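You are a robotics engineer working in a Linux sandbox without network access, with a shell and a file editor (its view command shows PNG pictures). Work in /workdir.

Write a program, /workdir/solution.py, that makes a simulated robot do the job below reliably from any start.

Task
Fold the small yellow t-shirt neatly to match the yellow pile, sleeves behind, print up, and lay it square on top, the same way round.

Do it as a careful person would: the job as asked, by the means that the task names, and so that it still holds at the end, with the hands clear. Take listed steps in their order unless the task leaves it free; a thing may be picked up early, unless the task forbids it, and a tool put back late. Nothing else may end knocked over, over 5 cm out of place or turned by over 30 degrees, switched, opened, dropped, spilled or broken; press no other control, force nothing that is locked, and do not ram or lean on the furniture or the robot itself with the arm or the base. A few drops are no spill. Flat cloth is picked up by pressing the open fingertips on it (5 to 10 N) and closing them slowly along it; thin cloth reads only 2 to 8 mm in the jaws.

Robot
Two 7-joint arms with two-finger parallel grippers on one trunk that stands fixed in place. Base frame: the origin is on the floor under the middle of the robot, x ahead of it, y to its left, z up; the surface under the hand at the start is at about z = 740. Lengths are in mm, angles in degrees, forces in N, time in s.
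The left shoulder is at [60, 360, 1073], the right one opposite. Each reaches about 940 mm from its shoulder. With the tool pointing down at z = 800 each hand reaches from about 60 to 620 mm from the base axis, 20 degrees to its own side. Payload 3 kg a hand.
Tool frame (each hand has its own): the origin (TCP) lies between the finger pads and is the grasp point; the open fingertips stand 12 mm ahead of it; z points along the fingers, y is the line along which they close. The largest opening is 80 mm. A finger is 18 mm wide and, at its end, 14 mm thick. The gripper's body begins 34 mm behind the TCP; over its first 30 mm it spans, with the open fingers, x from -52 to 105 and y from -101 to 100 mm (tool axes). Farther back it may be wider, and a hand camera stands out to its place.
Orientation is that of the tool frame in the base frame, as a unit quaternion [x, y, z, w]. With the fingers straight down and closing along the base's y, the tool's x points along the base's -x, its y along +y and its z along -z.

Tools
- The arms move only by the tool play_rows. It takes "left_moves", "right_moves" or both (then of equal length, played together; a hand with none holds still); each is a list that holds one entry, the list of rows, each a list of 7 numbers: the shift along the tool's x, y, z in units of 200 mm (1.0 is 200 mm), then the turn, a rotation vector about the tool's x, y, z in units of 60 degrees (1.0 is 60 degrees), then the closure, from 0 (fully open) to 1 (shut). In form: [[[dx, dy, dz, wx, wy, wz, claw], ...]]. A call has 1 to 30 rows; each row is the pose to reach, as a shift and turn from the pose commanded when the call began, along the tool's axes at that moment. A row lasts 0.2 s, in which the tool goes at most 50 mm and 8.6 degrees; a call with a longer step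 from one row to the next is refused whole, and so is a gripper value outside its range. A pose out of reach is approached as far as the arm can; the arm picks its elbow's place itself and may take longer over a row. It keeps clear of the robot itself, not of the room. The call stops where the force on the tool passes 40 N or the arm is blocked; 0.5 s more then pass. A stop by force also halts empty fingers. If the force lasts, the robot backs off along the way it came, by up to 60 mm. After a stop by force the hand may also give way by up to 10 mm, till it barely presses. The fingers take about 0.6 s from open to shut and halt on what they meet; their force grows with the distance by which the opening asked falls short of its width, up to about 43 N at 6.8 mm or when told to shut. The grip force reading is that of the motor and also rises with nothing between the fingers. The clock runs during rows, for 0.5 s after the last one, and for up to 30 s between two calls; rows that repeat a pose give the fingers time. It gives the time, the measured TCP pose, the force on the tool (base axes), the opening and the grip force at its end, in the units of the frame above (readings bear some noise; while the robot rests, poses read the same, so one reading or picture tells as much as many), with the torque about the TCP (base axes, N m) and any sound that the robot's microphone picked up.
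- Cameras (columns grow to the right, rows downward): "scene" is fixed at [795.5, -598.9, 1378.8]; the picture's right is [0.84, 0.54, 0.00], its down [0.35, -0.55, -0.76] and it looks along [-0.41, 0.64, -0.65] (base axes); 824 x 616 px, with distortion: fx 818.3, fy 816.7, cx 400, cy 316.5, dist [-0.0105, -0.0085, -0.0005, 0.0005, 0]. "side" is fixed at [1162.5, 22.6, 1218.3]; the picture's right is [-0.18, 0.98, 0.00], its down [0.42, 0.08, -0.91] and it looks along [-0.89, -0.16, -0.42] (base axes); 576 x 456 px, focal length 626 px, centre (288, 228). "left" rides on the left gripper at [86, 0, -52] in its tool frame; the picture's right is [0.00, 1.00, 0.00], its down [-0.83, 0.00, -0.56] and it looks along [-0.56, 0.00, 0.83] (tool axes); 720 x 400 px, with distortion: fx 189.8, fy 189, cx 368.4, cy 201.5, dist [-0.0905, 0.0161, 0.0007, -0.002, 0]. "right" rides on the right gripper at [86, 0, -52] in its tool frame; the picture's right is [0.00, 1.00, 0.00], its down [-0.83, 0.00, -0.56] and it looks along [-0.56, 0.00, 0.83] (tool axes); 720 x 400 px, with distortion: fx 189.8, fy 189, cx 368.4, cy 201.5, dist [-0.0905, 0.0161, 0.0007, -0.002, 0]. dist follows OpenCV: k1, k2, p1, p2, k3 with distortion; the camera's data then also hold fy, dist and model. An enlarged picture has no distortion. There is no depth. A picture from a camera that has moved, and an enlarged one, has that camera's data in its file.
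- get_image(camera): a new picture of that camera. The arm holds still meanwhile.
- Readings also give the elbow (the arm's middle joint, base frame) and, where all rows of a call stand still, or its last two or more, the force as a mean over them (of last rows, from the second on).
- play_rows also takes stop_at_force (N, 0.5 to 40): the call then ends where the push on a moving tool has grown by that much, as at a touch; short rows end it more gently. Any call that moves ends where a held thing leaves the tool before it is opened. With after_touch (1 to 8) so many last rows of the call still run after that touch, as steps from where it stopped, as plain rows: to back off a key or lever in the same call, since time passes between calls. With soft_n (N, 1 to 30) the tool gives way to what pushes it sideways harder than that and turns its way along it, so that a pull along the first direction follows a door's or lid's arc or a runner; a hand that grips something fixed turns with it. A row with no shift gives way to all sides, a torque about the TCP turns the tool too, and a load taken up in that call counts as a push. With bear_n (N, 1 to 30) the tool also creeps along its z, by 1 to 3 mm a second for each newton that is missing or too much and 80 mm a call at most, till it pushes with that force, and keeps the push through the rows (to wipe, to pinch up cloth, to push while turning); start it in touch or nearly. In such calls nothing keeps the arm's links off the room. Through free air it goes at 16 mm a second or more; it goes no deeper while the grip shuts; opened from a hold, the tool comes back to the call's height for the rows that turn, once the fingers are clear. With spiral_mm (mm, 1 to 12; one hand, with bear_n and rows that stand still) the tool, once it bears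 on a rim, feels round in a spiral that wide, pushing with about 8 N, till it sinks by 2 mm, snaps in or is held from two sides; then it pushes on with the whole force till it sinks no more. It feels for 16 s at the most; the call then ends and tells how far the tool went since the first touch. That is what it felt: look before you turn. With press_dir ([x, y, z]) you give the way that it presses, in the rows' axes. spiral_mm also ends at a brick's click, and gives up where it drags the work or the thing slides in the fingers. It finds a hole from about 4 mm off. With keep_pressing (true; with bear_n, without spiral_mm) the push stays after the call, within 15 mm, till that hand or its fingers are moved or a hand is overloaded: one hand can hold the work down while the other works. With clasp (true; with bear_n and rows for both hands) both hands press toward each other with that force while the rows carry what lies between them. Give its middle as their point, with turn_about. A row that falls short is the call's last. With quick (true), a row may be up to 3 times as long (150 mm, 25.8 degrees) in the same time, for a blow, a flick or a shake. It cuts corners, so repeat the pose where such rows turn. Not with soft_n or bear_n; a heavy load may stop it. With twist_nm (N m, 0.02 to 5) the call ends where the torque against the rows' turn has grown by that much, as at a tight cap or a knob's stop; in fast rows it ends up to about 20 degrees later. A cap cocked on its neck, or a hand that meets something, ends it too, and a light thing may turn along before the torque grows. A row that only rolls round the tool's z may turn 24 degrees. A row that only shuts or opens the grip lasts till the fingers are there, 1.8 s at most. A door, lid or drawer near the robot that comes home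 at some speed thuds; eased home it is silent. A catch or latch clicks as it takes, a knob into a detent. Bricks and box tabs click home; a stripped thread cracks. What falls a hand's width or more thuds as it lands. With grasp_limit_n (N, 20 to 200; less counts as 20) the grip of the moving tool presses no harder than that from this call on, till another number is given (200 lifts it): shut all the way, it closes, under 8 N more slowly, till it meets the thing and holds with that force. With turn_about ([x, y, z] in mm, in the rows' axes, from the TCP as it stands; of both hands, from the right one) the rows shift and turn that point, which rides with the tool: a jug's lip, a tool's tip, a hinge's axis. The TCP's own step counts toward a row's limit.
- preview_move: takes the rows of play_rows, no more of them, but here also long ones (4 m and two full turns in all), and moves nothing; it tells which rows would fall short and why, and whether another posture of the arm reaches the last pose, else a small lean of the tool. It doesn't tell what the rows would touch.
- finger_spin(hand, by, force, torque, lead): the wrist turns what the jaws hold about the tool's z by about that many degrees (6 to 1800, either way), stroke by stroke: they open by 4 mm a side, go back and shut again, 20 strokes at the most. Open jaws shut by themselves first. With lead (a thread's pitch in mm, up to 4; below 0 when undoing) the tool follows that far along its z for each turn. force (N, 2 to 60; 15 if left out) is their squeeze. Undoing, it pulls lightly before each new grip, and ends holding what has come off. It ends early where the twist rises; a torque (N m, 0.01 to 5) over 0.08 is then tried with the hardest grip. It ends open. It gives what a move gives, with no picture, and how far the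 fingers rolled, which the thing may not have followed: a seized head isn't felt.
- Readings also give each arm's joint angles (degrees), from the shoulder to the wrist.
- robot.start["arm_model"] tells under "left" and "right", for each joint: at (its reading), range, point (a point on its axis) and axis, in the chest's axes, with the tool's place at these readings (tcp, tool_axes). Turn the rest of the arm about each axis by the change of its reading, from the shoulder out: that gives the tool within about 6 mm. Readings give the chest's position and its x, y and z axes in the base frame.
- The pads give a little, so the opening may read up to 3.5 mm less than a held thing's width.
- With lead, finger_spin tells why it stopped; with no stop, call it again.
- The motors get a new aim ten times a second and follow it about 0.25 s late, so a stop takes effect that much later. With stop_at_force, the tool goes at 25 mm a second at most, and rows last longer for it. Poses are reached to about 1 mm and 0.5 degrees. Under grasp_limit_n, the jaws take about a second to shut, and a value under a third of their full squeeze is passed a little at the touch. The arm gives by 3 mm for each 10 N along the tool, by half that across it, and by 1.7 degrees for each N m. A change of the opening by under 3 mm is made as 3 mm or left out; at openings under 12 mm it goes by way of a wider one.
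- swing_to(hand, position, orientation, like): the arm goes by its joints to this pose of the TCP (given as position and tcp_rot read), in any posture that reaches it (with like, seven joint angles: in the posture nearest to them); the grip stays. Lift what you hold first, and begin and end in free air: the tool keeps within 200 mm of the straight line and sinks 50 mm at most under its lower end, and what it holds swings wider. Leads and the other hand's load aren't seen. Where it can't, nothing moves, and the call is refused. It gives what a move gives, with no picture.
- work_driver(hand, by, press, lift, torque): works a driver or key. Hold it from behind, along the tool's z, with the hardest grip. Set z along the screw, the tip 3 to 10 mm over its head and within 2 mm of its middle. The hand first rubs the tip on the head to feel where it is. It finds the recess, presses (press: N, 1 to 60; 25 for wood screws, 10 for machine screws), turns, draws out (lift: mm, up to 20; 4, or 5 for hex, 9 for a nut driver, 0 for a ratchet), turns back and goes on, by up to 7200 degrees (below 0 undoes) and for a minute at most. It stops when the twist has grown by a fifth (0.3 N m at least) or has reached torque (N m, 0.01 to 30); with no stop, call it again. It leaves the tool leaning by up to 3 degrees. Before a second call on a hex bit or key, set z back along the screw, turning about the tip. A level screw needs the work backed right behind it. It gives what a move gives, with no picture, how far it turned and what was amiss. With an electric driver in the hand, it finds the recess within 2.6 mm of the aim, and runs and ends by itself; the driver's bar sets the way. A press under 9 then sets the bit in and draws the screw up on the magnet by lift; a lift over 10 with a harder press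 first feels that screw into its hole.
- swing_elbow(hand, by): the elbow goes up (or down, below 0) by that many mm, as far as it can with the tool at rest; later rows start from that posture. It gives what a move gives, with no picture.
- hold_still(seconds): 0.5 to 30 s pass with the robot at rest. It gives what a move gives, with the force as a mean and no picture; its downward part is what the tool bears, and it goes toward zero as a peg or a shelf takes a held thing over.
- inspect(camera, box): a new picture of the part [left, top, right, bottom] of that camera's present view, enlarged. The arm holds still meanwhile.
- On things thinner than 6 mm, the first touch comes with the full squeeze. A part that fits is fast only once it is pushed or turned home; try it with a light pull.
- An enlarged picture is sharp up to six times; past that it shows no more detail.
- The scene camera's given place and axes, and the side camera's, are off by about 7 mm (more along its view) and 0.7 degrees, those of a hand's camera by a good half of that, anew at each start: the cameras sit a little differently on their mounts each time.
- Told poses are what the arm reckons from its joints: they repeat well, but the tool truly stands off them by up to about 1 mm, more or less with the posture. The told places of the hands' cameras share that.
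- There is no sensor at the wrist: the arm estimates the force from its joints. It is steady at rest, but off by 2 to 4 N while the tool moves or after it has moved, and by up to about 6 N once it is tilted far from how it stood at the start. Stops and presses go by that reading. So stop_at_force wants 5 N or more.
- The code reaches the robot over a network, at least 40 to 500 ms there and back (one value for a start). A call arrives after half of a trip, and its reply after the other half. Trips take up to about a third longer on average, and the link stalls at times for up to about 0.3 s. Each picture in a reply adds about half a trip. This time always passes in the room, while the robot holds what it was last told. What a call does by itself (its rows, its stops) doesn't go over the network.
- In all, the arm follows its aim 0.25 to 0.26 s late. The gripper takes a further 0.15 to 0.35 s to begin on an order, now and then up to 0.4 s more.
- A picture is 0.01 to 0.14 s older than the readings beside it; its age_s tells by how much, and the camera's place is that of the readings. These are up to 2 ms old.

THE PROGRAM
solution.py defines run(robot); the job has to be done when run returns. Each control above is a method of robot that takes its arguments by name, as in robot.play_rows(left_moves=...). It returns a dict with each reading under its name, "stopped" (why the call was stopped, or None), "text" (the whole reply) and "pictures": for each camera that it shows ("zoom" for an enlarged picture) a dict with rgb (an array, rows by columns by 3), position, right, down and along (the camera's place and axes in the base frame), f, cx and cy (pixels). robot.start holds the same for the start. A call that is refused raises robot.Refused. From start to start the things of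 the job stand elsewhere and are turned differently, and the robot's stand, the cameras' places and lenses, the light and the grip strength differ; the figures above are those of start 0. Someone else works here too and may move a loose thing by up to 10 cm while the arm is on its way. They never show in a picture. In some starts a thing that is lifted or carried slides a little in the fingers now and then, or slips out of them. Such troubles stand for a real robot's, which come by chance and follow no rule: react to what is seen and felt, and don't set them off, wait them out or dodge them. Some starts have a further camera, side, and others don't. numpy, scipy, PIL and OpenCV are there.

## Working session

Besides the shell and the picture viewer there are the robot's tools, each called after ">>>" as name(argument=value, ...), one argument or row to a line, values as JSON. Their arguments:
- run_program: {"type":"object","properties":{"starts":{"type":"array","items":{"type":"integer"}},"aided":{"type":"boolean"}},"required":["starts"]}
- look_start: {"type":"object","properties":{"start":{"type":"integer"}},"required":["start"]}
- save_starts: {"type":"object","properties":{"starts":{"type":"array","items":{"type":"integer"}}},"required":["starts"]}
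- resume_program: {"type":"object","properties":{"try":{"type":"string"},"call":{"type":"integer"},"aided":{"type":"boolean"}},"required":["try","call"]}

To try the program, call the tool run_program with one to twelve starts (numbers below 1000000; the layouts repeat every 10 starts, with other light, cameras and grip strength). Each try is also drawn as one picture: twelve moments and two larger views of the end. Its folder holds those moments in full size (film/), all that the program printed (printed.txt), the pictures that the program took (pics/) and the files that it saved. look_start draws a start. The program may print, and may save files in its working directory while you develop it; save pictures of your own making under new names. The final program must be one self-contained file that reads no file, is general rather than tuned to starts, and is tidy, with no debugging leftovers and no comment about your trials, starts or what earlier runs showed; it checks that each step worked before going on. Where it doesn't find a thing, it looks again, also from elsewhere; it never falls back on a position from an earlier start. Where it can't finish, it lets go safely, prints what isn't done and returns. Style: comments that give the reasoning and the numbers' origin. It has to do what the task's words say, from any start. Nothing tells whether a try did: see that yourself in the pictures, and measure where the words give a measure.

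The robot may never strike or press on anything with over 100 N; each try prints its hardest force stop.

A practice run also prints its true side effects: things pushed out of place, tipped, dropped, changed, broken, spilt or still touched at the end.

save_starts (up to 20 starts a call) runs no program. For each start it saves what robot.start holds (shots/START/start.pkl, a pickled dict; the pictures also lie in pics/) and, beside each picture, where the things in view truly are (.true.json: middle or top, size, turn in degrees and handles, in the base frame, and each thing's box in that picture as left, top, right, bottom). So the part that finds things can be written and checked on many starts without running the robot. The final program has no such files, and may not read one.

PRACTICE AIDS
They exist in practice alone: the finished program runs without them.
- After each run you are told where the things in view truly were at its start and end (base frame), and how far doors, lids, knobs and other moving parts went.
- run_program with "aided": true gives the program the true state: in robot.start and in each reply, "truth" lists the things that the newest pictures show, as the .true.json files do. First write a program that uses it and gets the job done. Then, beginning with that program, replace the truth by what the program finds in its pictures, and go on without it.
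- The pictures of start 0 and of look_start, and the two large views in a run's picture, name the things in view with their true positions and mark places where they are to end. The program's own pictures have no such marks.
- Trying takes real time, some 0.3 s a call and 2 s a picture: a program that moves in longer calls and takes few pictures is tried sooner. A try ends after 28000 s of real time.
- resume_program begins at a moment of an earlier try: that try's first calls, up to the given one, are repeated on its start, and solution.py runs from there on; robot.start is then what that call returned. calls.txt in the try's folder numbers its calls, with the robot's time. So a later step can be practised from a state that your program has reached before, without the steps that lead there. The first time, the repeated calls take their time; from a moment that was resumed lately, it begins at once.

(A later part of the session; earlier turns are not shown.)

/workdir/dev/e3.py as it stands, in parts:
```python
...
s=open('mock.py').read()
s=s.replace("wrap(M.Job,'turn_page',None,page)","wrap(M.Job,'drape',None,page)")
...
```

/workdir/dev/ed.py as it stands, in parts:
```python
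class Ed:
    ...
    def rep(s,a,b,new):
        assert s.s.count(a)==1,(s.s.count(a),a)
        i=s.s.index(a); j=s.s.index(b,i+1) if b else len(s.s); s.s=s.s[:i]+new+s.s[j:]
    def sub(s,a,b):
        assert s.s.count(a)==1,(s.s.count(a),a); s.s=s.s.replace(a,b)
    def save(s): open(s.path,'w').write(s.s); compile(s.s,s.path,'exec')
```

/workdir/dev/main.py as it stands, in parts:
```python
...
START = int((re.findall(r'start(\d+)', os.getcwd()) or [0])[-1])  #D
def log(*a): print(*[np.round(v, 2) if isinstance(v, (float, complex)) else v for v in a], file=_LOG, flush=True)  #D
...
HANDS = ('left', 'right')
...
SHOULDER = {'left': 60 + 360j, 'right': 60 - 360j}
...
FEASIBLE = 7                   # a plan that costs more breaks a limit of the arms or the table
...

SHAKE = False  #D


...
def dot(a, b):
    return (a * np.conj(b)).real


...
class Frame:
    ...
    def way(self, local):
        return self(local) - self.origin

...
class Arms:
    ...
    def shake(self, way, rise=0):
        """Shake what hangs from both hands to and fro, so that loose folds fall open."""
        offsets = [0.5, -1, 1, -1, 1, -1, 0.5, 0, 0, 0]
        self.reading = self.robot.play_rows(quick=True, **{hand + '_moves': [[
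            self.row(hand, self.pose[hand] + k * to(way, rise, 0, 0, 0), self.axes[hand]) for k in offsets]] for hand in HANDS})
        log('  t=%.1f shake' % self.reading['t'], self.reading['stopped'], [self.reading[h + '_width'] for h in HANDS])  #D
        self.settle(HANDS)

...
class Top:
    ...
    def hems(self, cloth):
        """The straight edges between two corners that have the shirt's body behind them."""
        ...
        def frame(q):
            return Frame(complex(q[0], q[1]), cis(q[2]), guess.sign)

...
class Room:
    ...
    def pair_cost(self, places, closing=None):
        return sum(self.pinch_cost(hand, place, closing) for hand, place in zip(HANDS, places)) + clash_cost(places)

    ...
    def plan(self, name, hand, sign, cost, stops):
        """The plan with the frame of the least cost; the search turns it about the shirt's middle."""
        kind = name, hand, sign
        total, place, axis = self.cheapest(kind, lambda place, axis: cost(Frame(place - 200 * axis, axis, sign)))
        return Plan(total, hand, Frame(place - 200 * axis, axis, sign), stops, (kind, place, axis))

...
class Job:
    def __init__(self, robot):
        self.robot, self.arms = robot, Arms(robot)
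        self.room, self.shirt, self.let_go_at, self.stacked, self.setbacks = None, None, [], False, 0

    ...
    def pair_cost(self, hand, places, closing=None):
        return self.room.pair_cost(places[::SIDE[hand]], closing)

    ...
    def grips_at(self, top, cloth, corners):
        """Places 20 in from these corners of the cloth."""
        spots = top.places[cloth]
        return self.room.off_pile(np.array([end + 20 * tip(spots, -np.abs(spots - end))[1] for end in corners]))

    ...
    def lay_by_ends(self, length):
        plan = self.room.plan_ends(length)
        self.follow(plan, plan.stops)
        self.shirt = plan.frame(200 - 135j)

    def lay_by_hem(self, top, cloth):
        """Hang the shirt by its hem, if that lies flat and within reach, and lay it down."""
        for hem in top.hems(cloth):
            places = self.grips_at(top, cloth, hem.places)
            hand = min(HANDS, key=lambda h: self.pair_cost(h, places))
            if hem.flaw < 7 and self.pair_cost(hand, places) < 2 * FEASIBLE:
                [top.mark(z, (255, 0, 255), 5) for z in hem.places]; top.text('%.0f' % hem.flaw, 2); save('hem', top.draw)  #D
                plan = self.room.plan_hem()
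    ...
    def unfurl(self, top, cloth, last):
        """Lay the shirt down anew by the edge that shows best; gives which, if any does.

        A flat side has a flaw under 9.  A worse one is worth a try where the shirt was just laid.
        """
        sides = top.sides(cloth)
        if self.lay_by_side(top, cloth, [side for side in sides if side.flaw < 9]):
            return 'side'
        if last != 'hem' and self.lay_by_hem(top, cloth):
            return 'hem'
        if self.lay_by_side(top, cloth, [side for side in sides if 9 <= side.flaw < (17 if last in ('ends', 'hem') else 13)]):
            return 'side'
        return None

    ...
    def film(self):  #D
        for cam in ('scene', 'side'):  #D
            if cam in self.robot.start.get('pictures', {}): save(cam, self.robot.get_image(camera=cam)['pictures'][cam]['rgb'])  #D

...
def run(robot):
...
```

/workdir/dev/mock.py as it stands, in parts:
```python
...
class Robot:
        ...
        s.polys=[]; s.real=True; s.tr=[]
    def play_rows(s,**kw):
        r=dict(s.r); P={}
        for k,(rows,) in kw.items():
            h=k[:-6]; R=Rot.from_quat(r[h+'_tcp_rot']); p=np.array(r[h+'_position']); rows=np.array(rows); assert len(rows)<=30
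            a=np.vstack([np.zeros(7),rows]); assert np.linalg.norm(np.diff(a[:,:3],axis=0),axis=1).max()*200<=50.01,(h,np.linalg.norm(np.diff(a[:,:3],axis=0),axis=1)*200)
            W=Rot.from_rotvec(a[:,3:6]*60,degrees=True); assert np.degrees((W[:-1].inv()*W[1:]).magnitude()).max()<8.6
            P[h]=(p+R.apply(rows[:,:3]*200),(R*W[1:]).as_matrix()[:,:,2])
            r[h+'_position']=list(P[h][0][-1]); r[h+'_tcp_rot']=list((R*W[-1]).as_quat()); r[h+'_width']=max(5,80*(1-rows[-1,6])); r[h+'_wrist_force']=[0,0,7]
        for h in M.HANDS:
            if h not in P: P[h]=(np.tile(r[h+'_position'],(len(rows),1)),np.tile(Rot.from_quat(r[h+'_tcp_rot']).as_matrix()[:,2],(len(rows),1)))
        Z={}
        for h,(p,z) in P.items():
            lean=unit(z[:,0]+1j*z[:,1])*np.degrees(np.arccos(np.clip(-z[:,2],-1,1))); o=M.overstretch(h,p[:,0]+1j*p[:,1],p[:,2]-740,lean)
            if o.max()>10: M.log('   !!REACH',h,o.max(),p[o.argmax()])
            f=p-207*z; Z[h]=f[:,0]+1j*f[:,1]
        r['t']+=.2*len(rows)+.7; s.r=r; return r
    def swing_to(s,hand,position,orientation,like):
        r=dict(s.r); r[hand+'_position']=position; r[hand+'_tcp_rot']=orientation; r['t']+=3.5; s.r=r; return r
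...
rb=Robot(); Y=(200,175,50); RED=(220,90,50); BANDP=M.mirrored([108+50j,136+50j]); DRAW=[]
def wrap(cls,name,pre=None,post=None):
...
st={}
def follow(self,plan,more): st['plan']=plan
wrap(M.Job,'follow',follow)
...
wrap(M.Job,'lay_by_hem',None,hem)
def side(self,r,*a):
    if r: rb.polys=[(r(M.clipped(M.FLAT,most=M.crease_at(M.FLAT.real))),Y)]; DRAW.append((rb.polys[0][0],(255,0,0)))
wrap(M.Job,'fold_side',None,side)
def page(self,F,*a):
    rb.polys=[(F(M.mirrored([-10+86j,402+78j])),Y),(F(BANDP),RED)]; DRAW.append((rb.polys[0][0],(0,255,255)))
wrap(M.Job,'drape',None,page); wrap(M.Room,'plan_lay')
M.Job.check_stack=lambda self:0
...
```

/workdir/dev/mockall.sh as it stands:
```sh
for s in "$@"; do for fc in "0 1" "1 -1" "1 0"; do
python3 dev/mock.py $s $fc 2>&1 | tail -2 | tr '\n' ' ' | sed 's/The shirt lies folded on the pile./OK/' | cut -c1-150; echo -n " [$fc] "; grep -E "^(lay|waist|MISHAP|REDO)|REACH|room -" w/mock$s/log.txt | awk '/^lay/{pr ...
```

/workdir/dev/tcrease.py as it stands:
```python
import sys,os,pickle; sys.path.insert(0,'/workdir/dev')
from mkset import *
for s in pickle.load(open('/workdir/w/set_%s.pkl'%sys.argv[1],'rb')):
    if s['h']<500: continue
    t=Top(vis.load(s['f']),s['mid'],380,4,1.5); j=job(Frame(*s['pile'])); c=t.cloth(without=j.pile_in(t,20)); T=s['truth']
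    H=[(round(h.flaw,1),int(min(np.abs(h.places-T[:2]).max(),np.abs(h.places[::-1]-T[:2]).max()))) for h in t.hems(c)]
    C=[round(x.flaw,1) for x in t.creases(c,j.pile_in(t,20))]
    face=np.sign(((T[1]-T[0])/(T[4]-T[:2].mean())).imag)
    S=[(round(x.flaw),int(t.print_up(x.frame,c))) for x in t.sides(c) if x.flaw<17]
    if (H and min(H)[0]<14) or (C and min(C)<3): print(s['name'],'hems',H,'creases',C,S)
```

View /workdir/start0/pics/000_scene.png

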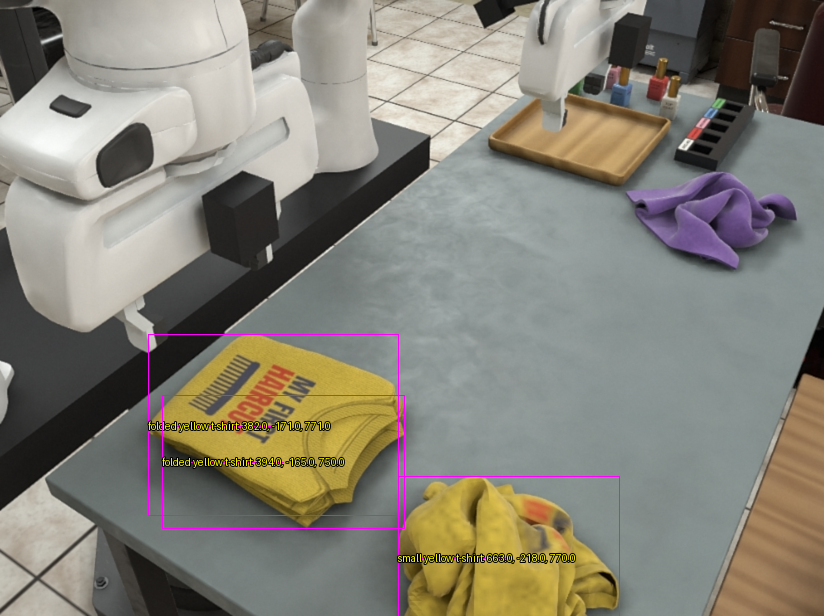

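```bash
cd /workdir; time python3 dev/tcrease.py 014_015_016 2>&1 | cut -c1-170
```

```text
110-071 hems [(np.float32(8.1), 281)] creases [] [(12, 0)]
110-082 hems [(np.float32(2.2), 36), (np.float32(15.1), 296)] creases [] [(16, 0), (12, 0)]
110-095 hems [(np.float32(3.7), 31), (np.float32(15.8), 296), (np.float32(16.9), 291)] creases [] [(10, 0), (13, 0)]
111-055 hems [(np.float32(13.0), 153)] creases [np.float32(3.5), np.float64(5.9)] [(7, 1)]
111-067 hems [(np.float32(5.8), 25), (np.float32(18.1), 327), (np.float32(12.7), 429)] creases [] [(10, 0), (11, 0)]
111-078 hems [(np.float32(3.0), 19), (np.float32(22.2), 326), (np.float32(14.0), 404), (np.float32(21.0), 322)] creases [] [(7, 0), (4, 0)]
112-037 hems [(np.float32(13.3), 174)] creases [np.float32(3.0), np.float64(5.2)] [(7, 1)]
112-049 hems [(np.float32(12.7), 338)] creases [] [(10, 0)]
112-069 hems [(np.float32(13.8), 290), (np.float32(6.2), 14), (np.float32(6.2), 314)] creases [] [(16, 0), (11, 0)]
112-080 hems [(np.float32(7.1), 272)] creases [] [(14, 0)]
112-102 hems [(np.float32(6.2), 292), (np.float32(3.9), 11), (np.float32(7.7), 312)] creases [] [(15, 0)]
112-113 hems [(np.float32(8.8), 296), (np.float32(11.2), 297), (np.float32(7.6), 239), (np.float32(2.9), 187)] creases [] []
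113-040 hems [(np.float32(13.3), 149)] creases [] [(4, 0)]
113-055 hems [(np.float32(15.9), 319), (np.float32(10.0), 32), (np.float32(10.4), 291)] creases [np.float32(1.3), np.float64(2.4)] [(9, 1)]
113-067 hems [(np.float32(9.9), 389), (np.float32(13.2), 337), (np.float32(8.8), 8), (np.float32(8.4), 315)] creases [] [(15, 1), (11, 1)]
113-079 hems [(np.float32(16.2), 333), (np.float32(7.7), 11), (np.float32(11.8), 303)] creases [np.float64(2.0), np.float64(2.0)] [(14, 1), (17, 1), (9, 1)]
113-105 hems [(np.float32(12.0), 9), (np.float32(10.2), 335)] creases [] []
114-035 hems [(np.float32(10.4), 307), (np.float32(9.6), 12), (np.float32(3.4), 313)] creases [] [(16, 0)]
114-076 hems [(np.float32(3.2), 307), (np.float32(4.0), 299), (np.float32(3.9), 8)] creases [] []
114-087 hems [(np.float32(1.9), 6), (np.float32(4.2), 310), (np.float32(5.1), 330)] creases [] []
114-097 hems [(np.float32(6.1), 17), (np.float32(4.6), 305), (np.float32(4.8), 329)] creases [] []
114-122 hems [(np.float32(4.9), 18), (np.float32(7.6), 334), (np.float32(5.6), 282)] creases [] []
115-045 hems [(np.float32(9.6), 149)] creases [] []
115-062 hems [(np.float32(22.1), 98), (np.float32(16.2), 424)] creases [np.float32(1.8), np.float64(3.9)] []
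115-092 hems [] creases [np.float64(2.4), np.float64(3.7)] []
116-035 hems [(np.float32(10.7), 86)] creases [] [(14, 0)]
116-045 hems [(np.float32(13.8), 27), (np.float32(10.4), 293)] creases [np.float32(2.8), np.float32(1.8)] [(16, 0), (12, 1)]
116-055 hems [(np.float32(9.7), 345), (np.float32(5.2), 84)] creases [] [(15, 0)]
116-070 hems [(np.float32(19.9), 312), (np.float32(10.4), 9)] creases [] [(8, 0)]
116-078 hems [(np.float32(10.7), 391), (np.float32(20.8), 288), (np.float32(8.0), 44)] creases [np.float64(2.9), np.float64(2.5)] [(10, 0)]
116-101 hems [(np.float32(9.4), 78)] creases [] [(11, 1)]
117-042 hems [(np.float32(11.9), 157)] creases [np.float64(3.5), np.float32(3.1)] [(11, 1)]
117-054 hems [(np.float32(7.9), 17)] creases [] []
117-074 hems [(np.float32(19.6), 312), (np.float32(10.4), 16), (np.float32(15.8), 318)] creases [] [(7, 0), (4, 0)]
117-104 hems [(np.float32(21.9), 313), (np.float32(10.5), 5), (np.float32(15.8), 338)] creases [] [(7, 0), (8, 0)]
117-115 hems [(np.float32(21.7), 349), (np.float32(8.5), 53), (np.float32(15.3), 293)] creases [] [(7, 0), (7, 0)]
118-037 hems [(np.float32(10.2), 147)] creases [] [(8, 0)]
118-056 hems [(np.float32(8.3), 287), (np.float32(6.2), 15), (np.float32(3.9), 298)] creases [] []
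118-067 hems [(np.float32(8.5), 335), (np.float32(3.7), 3), (np.float32(4.8), 298)] creases [] []
118-078 hems [(np.float32(2.8), 8), (np.float32(18.3), 330)] creases [np.float64(2.8), np.float64(2.8)] [(17, 1), (15, 1)]
118-090 hems [(np.float32(6.3), 36), (np.float32(20.7), 337)] creases [] [(10, 0), (4, 0)]
119-044 hems [(np.float32(11.3), 321), (np.float32(12.3), 159)] creases [np.float32(3.1), np.float64(3.1)] [(7, 1)]
119-056 hems [(np.float32(5.1), 33), (np.float32(17.7), 310)] creases [] [(13, 0), (6, 0)]
120-040 hems [(np.float32(11.0), 165)] creases [np.float64(6.4), np.float32(3.5)] [(7, 1)]
120-052 hems [(np.float32(17.1), 333), (np.float32(4.2), 18), (np.float32(17.1), 287)] creases [] [(8, 0), (6, 0)]
127-075 hems [(np.float32(20.5), 331), (np.float32(7.7), 5), (np.float32(15.4), 336)] creases [] [(9, 0), (5, 0)]
130-040 hems [(np.float32(3.2), 331), (np.float32(3.0), 5), (np.float32(4.6), 311)] creases [] [(12, 0)]
130-077 hems [(np.float32(12.5), 286), (np.float32(5.6), 377)] creases [] [(12, 0)]
130-088 hems [(np.float32(8.2), 381)] creases [] [(14, 0)]
130-112 hems [(np.float32(10.1), 288)] creases [] []
131-098 hems [(np.float32(11.8), 322), (np.float32(5.0), 10), (np.float32(4.5), 308)] creases [] [(13, 0)]
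132-036 hems [(np.float32(9.3), 330)] creases [np.float64(7.2), np.float64(8.5)] []
132-108 hems [(np.float32(9.3), 153)] creases [] [(8, 0)]
133-037 hems [] creases [np.float32(1.8), np.float32(1.6)] [(6, 1)]
133-057 hems [(np.float32(13.0), 353), (np.float32(9.4), 363)] creases [] [(10, 0)]
133-090 hems [(np.float32(20.0), 263), (np.float32(13.7), 102)] creases [] [(14, 0)]
133-105 hems [(np.float32(13.0), 321)] creases [] [(12, 0)]
133-116 hems [(np.float32(10.1), 329)] creases [] []
134-036 hems [(np.float32(9.7), 321), (np.float32(7.6), 19), (np.float32(3.6), 316)] creases [] [(16, 0)]
134-050 hems [(np.float32(10.6), 222), (np.float32(9.8), 312)] creases [np.float32(2.4), np.float64(4.3)] [(14, 1)]
134-065 hems [(np.float32(20.8), 248)] creases [np.float32(2.9), np.float64(3.2)] []
135-036 hems [(np.float32(4.8), 335), (np.float32(9.7), 277)] creases [] []
135-052 hems [(np.float32(10.1), 220)] creases [np.float64(4.5), np.float32(2.9)] [(12, 1)]
135-096 hems [(np.float32(10.4), 444), (np.float32(9.5), 444)] creases [] [(7, 0)]
136-052 hems [(np.float32(8.4), 313)] creases [] []
136-077 hems [(np.float32(11.1), 161)] creases [] [(5, 0)]
136-087 hems [(np.float32(6.3), 352), (np.float32(18.8), 321)] creases [] [(13, 0)]
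136-132 hems [(np.float32(8.2), 13), (np.float32(8.0), 338)] creases [] []
137-042 hems [(np.float32(3.9), 3), (np.float32(3.8), 323), (np.float32(4.1), 338)] creases [] []
137-077 hems [(np.float32(12.8), 307)] creases [] [(12, 0)]
137-110 hems [(np.float32(9.9), 301), (np.float32(9.1), 215)] creases [] []
138-036 hems [(np.float32(6.1), 304), (np.float32(2.5), 10), (np.float32(3.7), 313)] creases [] [(14, 0)]
138-050 hems [(np.float32(6.3), 308)] creases [] []
139-040 hems [(np.float32(4.1), 305), (np.float32(2.0), 28), (np.float32(6.0), 308)] creases [] []
139-053 hems [(np.float32(12.0), 339), (np.float32(8.0), 337), (np.float32(7.2), 333)] creases [] []
139-076 hems [] creases [np.float64(3.8), np.float32(2.5)] [(16, 1)]
139-117 hems [(np.float32(13.1), 84)] creases [] [(14, 0)]
141-036 hems [(np.float32(11.7), 85)] creases [] [(9, 0)]
141-061 hems [(np.float32(10.4), 64)] creases [] [(12, 0)]
141-102 hems [(np.float32(13.0), 347), (np.float32(6.0), 12)] creases [] []
141-116 hems [(np.float32(12.2), 323), (np.float32(10.9), 408)] creases [] [(6, 0)]
145-044 hems [(np.float32(8.4), 83)] creases [np.float64(5.0), np.float32(2.9)] []
145-061 hems [(np.float32(4.5), 136), (np.float32(3.2), 318), (np.float32(7.1), 433)] creases [] []
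145-087 hems [(np.float32(8.8), 363)] creases [] []
145-113 hems [(np.float32(10.5), 193)] creases [np.float64(6.5), np.float64(3.4)] []
150-043 hems [(np.float32(9.7), 141)] creases [] [(5, 0)]
150-056 hems [(np.float32(8.4), 402), (np.float32(22.2), 322)] creases [] [(7, 0)]
151-038 hems [(np.float32(11.0), 323), (np.float32(3.0), 10)] creases [] []
151-049 hems [(np.float32(16.6), 352), (np.float32(2.5), 399)] creases [np.float32(0.8), np.float32(0.7)] [(9, 1), (8, 1)]
151-064 hems [(np.float32(15.2), 330), (np.float32(6.2), 381)] creases [] [(16, 0)]
151-079 hems [(np.float32(14.4), 344), (np.float32(5.5), 388)] creases [] [(15, 0)]
151-125 hems [(np.float32(7.3), 12), (np.float32(10.0), 351)] creases [] [(14, 0)]
151-140 hems [(np.float32(19.7), 346), (np.float32(8.3), 402)] creases [] [(8, 1)]
152-039 hems [] creases [np.float32(1.5), np.float64(2.2)] [(13, 1)]
152-085 hems [(np.float32(9.3), 74)] creases [] []
152-097 hems [(np.float32(11.6), 283), (np.float32(16.8), 267)] creases [np.float64(2.5), np.float32(2.3)] [(11, 1)]
152-108 hems [(np.float32(16.1), 372), (np.float32(12.6), 372)] creases [] []
153-112 hems [(np.float32(7.7), 211), (np.float32(11.2), 247), (np.float32(15.7), 247)] creases [] []
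153-127 hems [(np.float32(12.1), 327), (np.float32(4.9), 56)] creases [] []
153-145 hems [(np.float32(9.4), 23), (np.float32(12.0), 288), (np.float32(7.4), 325)] creases [] []
154-040 hems [(np.float32(12.4), 161)] creases [] [(8, 0)]
154-055 hems [(np.float32(21.7), 235), (np.float32(7.8), 214)] creases [] [(5, 0)]
154-068 hems [(np.float32(6.4), 382), (np.float32(18.1), 313)] creases [] [(7, 0)]
155-038 hems [(np.float32(12.3), 151)] creases [] [(5, 0)]
155-056 hems [(np.float32(22.9), 330), (np.float32(8.6), 385)] creases [] [(4, 0)]
155-070 hems [(np.float32(8.5), 409), (np.float32(19.5), 307)] creases [] [(7, 0)]
156-038 hems [(np.float32(12.8), 95)] creases [] [(14, 0)]
156-052 hems [(np.float32(6.0), 266), (np.float32(10.6), 310)] creases [] []
156-082 hems [(np.float32(11.3), 368)] creases [] []
156-170 hems [(np.float32(9.1), 306)] creases [] [(15, 0)]
157-046 hems [(np.float32(11.9), 171)] creases [np.float32(3.3), np.float64(3.4)] [(7, 1)]
157-061 hems [(np.float32(8.4), 372), (np.float32(21.8), 212)] creases [] [(6, 0)]
157-136 hems [(np.float32(12.3), 110)] creases [] [(10, 0)]
157-149 hems [(np.float32(8.5), 367)] creases [] [(14, 0)]
158-055 hems [(np.float32(3.6), 104)] creases [] [(10, 0)]
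158-071 hems [(np.float32(19.0), 314), (np.float32(5.9), 395)] creases [] [(7, 0)]
158-162 hems [(np.float32(11.3), 86)] creases [] []
159-043 hems [(np.float32(11.3), 110)] creases [] [(9, 0)]
159-091 hems [(np.float32(11.8), 337), (np.float32(7.6), 360)] creases [] [(10, 0)]
159-104 hems [(np.float32(8.8), 382)] creases [] [(17, 0)]
159-143 hems [(np.float32(9.2), 133)] creases [np.float64(4.6), np.float32(4.3)] [(5, 1)]
160-057 hems [(np.float32(21.9), 314), (np.float32(11.2), 335)] creases [] [(5, 0)]
160-085 hems [(np.float32(8.8), 369), (np.float32(18.8), 307)] creases [] [(9, 0)]
160-100 hems [(np.float32(8.2), 375)] creases [] [(12, 0)]
160-137 hems [(np.float32(12.8), 162)] creases [np.float32(3.3), np.float64(5.0)] [(6, 1)]
167-045 hems [(np.float32(9.0), 77)] creases [] [(6, 0)]
167-060 hems [(np.float32(8.9), 385), (np.float32(8.9), 215)] creases [] []
167-085 hems [(np.float32(12.7), 129)] creases [] [(12, 0)]
167-098 hems [(np.float32(8.9), 355)] creases [] [(15, 0)]
167-124 hems [(np.float32(12.2), 107)] creases [] [(15, 0)]
167-136 hems [(np.float32(9.3), 291), (np.float32(6.6), 208), (np.float32(3.3), 291)] creases [] []
167-158 hems [(np.float32(7.6), 301), (np.float32(9.8), 256), (np.float32(9.5), 305)] creases [] []
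real	0m51.213s
user	0m51.215s
sys	0m0.505s
```

```bash
cd /workdir; grep -n "def hems" -A28 dev/main_v4.py; cat dev/vis.py; cat dev/ed.py
```

```text
576:    def hems(self, cloth):
577-        """The straight edges between two corners that are about as long as the hem, each with its flaw."""
578-        (rim, hull), found = self.outline(cloth), []
579-        reach = int(45 / self.mm)
580-        bend = np.abs(deg((np.roll(rim, -reach) - rim) / (rim - np.roll(rim, reach) + 1e-9)))
581-        corners = [k for k in np.flatnonzero((bend > 50) & (bend == ndimage.maximum_filter1d(bend, 2 * reach, mode='wrap')))
582-                   if np.abs(rim[hull] - rim[k]).min() < 10]
583-        for first, last in zip(corners, np.roll(corners, -1)):
584-            edge = np.roll(rim, -first)[:(last - first) % len(rim) + 1]
585-            waviness = np.abs(dot(edge - edge[0], 1j * unit(edge[-1] - edge[0]))).max()
586-            flaw = waviness + abs(abs(edge[-1] - edge[0]) - 2 * HEM_CORNER.imag) / 2 + np.abs(bend[[first, last]] - 90).sum() / 5
587-            found.append((flaw, edge[[0, -1]]))
588-        return found
589-
590-    def fit(self, mask, points, guess):
591-        """Lay points of an outline on a region's rim; gives their frame and how far outside each is."""
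592-        outside = self.outside(mask).astype(np.float32)
593-
594-        def frame(q):
595-            return Frame(complex(q[0], q[1]), cis(q[2]), guess.sign)
596-
597-        def misses(q):
598-            return self.read(outside, frame(q)(points))
599-
600-        def slopes(q):
601-            return np.column_stack([misses(q + step / 2) - misses(q - step / 2) for step in np.eye(3)])
602-
603-        best = least_squares(misses, [guess.origin.real, guess.origin.imag, deg(guess.axis)], slopes,
604-                             loss='soft_l1', f_scale=4, x_scale=[4, 4, 1], max_nfev=30)
import numpy as np,cv2,json,pickle
def load(f):
    p=json.load(open(f.replace('.png','.json'))); p={k:(np.array(v) if isinstance(v,list) else v) for k,v in p.items()}
    p['rgb']=cv2.imread(f)[...,::-1].copy(); return p
def project(p,X):
    d=np.asarray(X,float)-p['position']; z=d@p['along']; zz=np.maximum(z,1e-3)
    x=d@p['right']/zz; y=d@p['down']/zz
    ok=z>1
    if p.get('dist') is not None:
        k1,k2,p1,p2,k3=p['dist']; r2=x*x+y*y; ok=ok&(r2<6); g=1+r2*(k1+r2*(k2+r2*k3))
        x,y=x*g+2*p1*x*y+p2*(r2+2*x*x),y*g+p1*(r2+2*y*y)+2*p2*x*y
    return np.where(ok[...,None],np.stack([p['f']*x+p['cx'],p.get('fy',p['f'])*y+p['cy']],-1),-1e4)
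def ortho(p,z=740,x0=150,x1=900,y0=-600,y1=1000,s=2):
    X,Y=np.meshgrid(np.arange(x1,x0,-s),np.arange(y1,y0,-s),indexing='ij')
    uv=project(p,np.stack([X,Y,np.full(X.shape,z)],-1)).astype(np.float32)
    return cv2.remap(p['rgb'],uv[...,0]-.5,uv[...,1]-.5,cv2.INTER_LINEAR)
class Ed:
    def __init__(s,path='/workdir/dev/main.py'): s.path=path; s.s=open(path).read()
    def rep(s,a,b,new):
        assert s.s.count(a)==1,(s.s.count(a),a)
        i=s.s.index(a); j=s.s.index(b,i+1) if b else len(s.s); s.s=s.s[:i]+new+s.s[j:]
    def sub(s,a,b):
        assert s.s.count(a)==1,(s.s.count(a),a); s.s=s.s.replace(a,b)
    def save(s): open(s.path,'w').write(s.s); compile(s.s,s.path,'exec')
```

```bash
cd /workdir/dev; cat > /tmp/e.py <<'EOF'
from ed import Ed
e=Ed()
e.sub('''        self.follow(plan, plan.stops)
        self.shirt = plan.frame(200 - 135j)

    def lay_by_hem(self, top, cloth):
        """Hang the shirt by its hem, if that lies flat and within reach, and lay it down."""
        for hem in top.hems(cloth):
            places = self.grips_at(top, cloth, hem.places)
            hand = min(HANDS, key=lambda h: self.pair_cost(h, places))
            if hem.flaw < 7 and self.pair_cost(hand, places) < 2 * FEASIBLE:
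''','''        self.follow(plan, plan.stops)
        self.shirt, self.downward = plan.frame(200 - 135j), plan.frame.way(-1j)

    def lay_by_hem(self, top, cloth):
        """A shirt that hung from both sleeves has its hem at the far end: hang it by that and lay it down."""
        for hem in top.hems(cloth):
            places = self.grips_at(top, cloth, hem.places)
            hand = min(HANDS, key=lambda h: self.pair_cost(h, places))
            if hem.flaw < 10 and dot(hem.frame.axis, self.downward) > 0.9 and self.pair_cost(hand, places) < 2 * FEASIBLE:
''')
e.sub("if last != 'hem' and self.lay_by_hem(top, cloth):","if last == 'ends' and self.lay_by_hem(top, cloth):")
e.sub('''self.room, self.shirt, self.let_go_at, self.stacked, self.setbacks = None, None, [], False, 0''',
'''self.room, self.shirt, self.downward, self.let_go_at = None, None, None, []
        self.stacked, self.setbacks = False, 0''')
e.save()
m=Ed('/workdir/dev/mock.py')
m.sub("def follow(self,plan,more): st['plan']=plan","def follow(self,plan,*more): st['plan']=plan")
m.rep("def side(self,r,*a):","def page(","""def side(self,r,*a):
    if r:
        F=st['plan'].frame; up=st.get('sides',0) or FACE or True; st['sides']=1
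        rb.polys=[(F(M.FLAT),Y)]+[(F(BANDP),RED)]*up; DRAW.append((rb.polys[0][0],(255,0,0)))
wrap(M.Job,'lay_by_side',None,side)
""")
m.sub("""def page(self,F,*a):
    rb.polys""","""def page(self,F,*a):
    if not F: return
    rb.polys""")
m.sub("    def swing_to(s","    def swing_elbow(s,hand,by): return s.r\n    def swing_to(s")
m.sub("        r['t']+=.2*len(rows)+.7;","        for h in M.HANDS: w=P[h][0][-1]-207*P[h][1][-1]; e=(complex(*w[:2])+M.SHOULDER[h])/2; r[h+'_elbow']=[e.real,e.imag,1380]\n        r['t']+=.2*len(rows)+.7;")
m.sub("    def play_rows(s,**kw):","    def play_rows(s,quick=False,**kw):")
m.sub("<=50.01,","<=50.01*(3 if quick else 1),")
m.save()
EOF
python3 /tmp/e.py; cd /workdir; time bash dev/mockall.sh 40 43 46 42
```

```text
    f=getattr(cls,name) AttributeError: type object 'Job' has no attribute 'fold_side' 
 [0 1]     f=getattr(cls,name) AttributeError: type object 'Job' has no attribute 'fold_side' 
 [1 -1]     f=getattr(cls,name) AttributeError: type object 'Job' has no attribute 'fold_side' 
 [1 0]     f=getattr(cls,name) AttributeError: type object 'Job' has no attribute 'fold_side' 
 [0 1]     f=getattr(cls,name) AttributeError: type object 'Job' has no attribute 'fold_side' 
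 [1 -1]     f=getattr(cls,name) AttributeError: type object 'Job' has no attribute 'fold_side' 
 [1 0]     f=getattr(cls,name) AttributeError: type object 'Job' has no attribute 'fold_side' 
 [0 1]     f=getattr(cls,name) AttributeError: type object 'Job' has no attribute 'fold_side' 
 [1 -1]     f=getattr(cls,name) AttributeError: type object 'Job' has no attribute 'fold_side' 
 [1 0]     f=getattr(cls,name) AttributeError: type object 'Job' has no attribute 'fold_side' 
 [0 1]     f=getattr(cls,name) AttributeError: type object 'Job' has no attribute 'fold_side' 
 [1 -1]     f=getattr(cls,name) AttributeError: type object 'Job' has no attribute 'fold_side' 
 [1 0] Traceback (most recent call last):
  File "/tmp/e.py", line 1, in <module>
    from ed import Ed
ModuleNotFoundError: No module named 'ed'

real	0m11.229s
user	0m11.928s
sys	0m1.326s
```

```bash
cd /workdir/dev; PYTHONPATH=/workdir/dev python3 /tmp/e.py; cd /workdir; time bash dev/mockall.sh 40 43 46 42
```

```text
OK 40 cpu 7.4 robot 149 
 [0 1] ends 2.18 l v-340.0 s0.0; side 2.53 l v-275.0 s186.0; drape 0.89 l v-250.0 s-235.0; waist cost 0.34; 
OK 40 cpu 6.1 robot 147 
 [1 -1] ends 2.18 l v-340.0 s0.0; side 2.36 r v-275.0 s186.0; drape 0.72 r v-250.0 s-235.0; waist cost 0.4; 
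OK 40 cpu 5.1 robot 148 
 [1 0] ends 2.18 l v-340.0 s0.0; hem 1.21 l v-415.0 s0.0; drape 0.93 l v-250.0 s-235.0; waist cost 0.31; 
OK 43 cpu 8.8 robot 149 
 [0 1] ends 12.86 l v-340.0 s0.0; side 9.84 l v-275.0 s136.0; drape 10.43 l v-250.0 s-235.0; waist cost 3.74; 
OK 43 cpu 11.0 robot 183 
 [1 -1] ends 12.86 l v-340.0 s0.0; ends 12.86 l v-340.0 s0.0; side 6.08 l v-275.0 s136.0; drape 10.43 l v-250.0 s-235.0; waist cost 3.74; 
OK 43 cpu 8.8 robot 176 
 [1 0] ends 12.86 l v-340.0 s0.0; hem 9.38 l v-415.0 s0.0; side 6.08 l v-275.0 s136.0; drape 10.43 l v-250.0 s-235.0; waist cost 3.74; 
OK 46 cpu 6.3 robot 151 
 [0 1] ends 11.59 l v-270.0 s0.0;    room -19.86 26 36;    room -31.71 51 59; side 6.02 l v-275.0 s136.0;    room -1.54 1 47; drape 8.95 l v-250.0 s-235.0; waist cost 1.81; 
OK 46 cpu 7.1 robot 141 
 [1 -1] ends 11.59 l v-270.0 s0.0; side 10.11 r v-180.0 s106.0; drape 4.08 r v-250.0 s-235.0; waist cost 2.51; 
OK 46 cpu 6.2 robot 141 
 [1 0] ends 11.59 l v-270.0 s0.0; side 6.36 r v-275.0 s136.0; drape 4.08 r v-250.0 s-235.0; waist cost 2.51; 
OK 42 cpu 7.1 robot 141 
 [0 1] ends 5.56 l v-340.0 s0.0; side 3.25 l v-275.0 s186.0; drape 4.39 l v-250.0 s-235.0; waist cost 0.92; 
OK 42 cpu 7.3 robot 146 
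 [1 -1] ends 5.56 l v-340.0 s0.0; side 3.25 l v-275.0 s186.0; drape 4.39 l v-250.0 s-235.0; waist cost 0.92; 
OK 42 cpu 6.5 robot 144 
 [1 0] ends 5.56 l v-340.0 s0.0; hem 3.98 l v-415.0 s0.0; drape 4.54 r v-250.0 s-235.0; waist cost 3.15; 
real	1m39.197s
user	1m37.888s
sys	0m3.047s
```

```bash
cd /workdir/dev; cat > /tmp/e.py <<'EOF'
from ed import Ed
e=Ed()
e.sub('''SHAKE = False  #D
''','''def _shake(job, frame): job.film(); job.arms.shake(frame.way(60j)); job.film(); job.arms.shake(0, 50); job.film()  #D
SHAKE = START % 3 != 0 and _shake  #D
''')
e.save()
EOF
PYTHONPATH=/workdir/dev python3 /tmp/e.py; cd /workdir; cp dev/main.py solution.py; grep -n "START" dev/main.py | head; head -3 runs/016_start150/log.txt; ls runs/016_start150 | head -5
```

```text
25:START = int((re.findall(r'start(\d+)', os.getcwd()) or [0])[-1])  #D
64:SHAKE = START % 3 != 0 and _shake  #D
  t=2.6 (6 rows) L [ 545.  233. 1185.] y-15 w80.0 F[3, 0, 0] j3 9 e0 R [ 545. -235. 1185.] y15 w80.0 F[0, 0, 1] j3 12 e-0
  t=4.4 (4 rows) L [ 697.  260. 1206.] y-9 w80.0 F[0, 1, -1] j3 6 e6 R [ 697. -262. 1206.] y9 w80.0 F[-1, 1, 0] j3 10 e-10
survey [ 8.2  6.3 17.8  inf]
calls.txt
film
film.png
log.txt
pics
```

```bash
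cd /workdir; ls runs | tail -3; cmp dev/main.py solution.py && echo same; grep -n "START" dev/main_v*.py dev/e*.py dev/lib*.py | cut -c1-200 | head -20; grep -l "cwd\|START" runs/*/log.txt runs/*/printed.txt 2>/dev/null | head
```

```text
016_start159
016_start160
016_start167
same
dev/main_v1.py:23:START = int((re.findall(r'start(\d+)', os.getcwd()) or [0])[-1])  #D
dev/main_v2.py:25:START = int((re.findall(r'start(\d+)', os.getcwd()) or [0])[-1])  #D
dev/main_v3.py:25:START = int((re.findall(r'start(\d+)', os.getcwd()) or [0])[-1])  #D
dev/main_v4.py:25:START = int((re.findall(r'start(\d+)', os.getcwd()) or [0])[-1])  #D
dev/e7.py:3:    b = Bot(robot); rng = np.random.default_rng(START); out = []
dev/lib2.py:165:START = int((re.findall(r'start(\d+)', os.getcwd()) or [0])[-1])
dev/lib3.py:8:START = int((re.findall(r'start(\d+)', os.getcwd()) or [0])[-1])
```

```bash
cd /workdir/dev; cat > /tmp/e.py <<'EOF'
from ed import Ed
e=Ed()
e.sub('''def run(robot):
''','''def run(robot):
    global SHAKE; k = START or int(robot.start['pictures']['left']['rgb'].sum()) if 'pictures' in robot.start else 0; SHAKE = k % 3 != 0 and _shake; log('CWD', os.getcwd(), START, 'SHAKE', bool(SHAKE))  #D
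''')
e.save()
EOF
PYTHONPATH=/workdir/dev python3 /tmp/e.py; cd /workdir; cp dev/main.py solution.py; python3 dev/mock.py 40 1 1 | tail -2; head -2 w/mock40/log.txt
```

```text
The shirt lies folded on the pile.
40 cpu 9.1 robot 150
CWD /workdir/w/mock40 0 SHAKE False
  t=1.5 (4 rows) L [ 545.  233. 1185.] y-15 w80.0 F[0, 0, 7] j3 6 e-0 R [ 545. -233. 1185.] y15 w80.0 F[0, 0, 7] j3 4 e0
```

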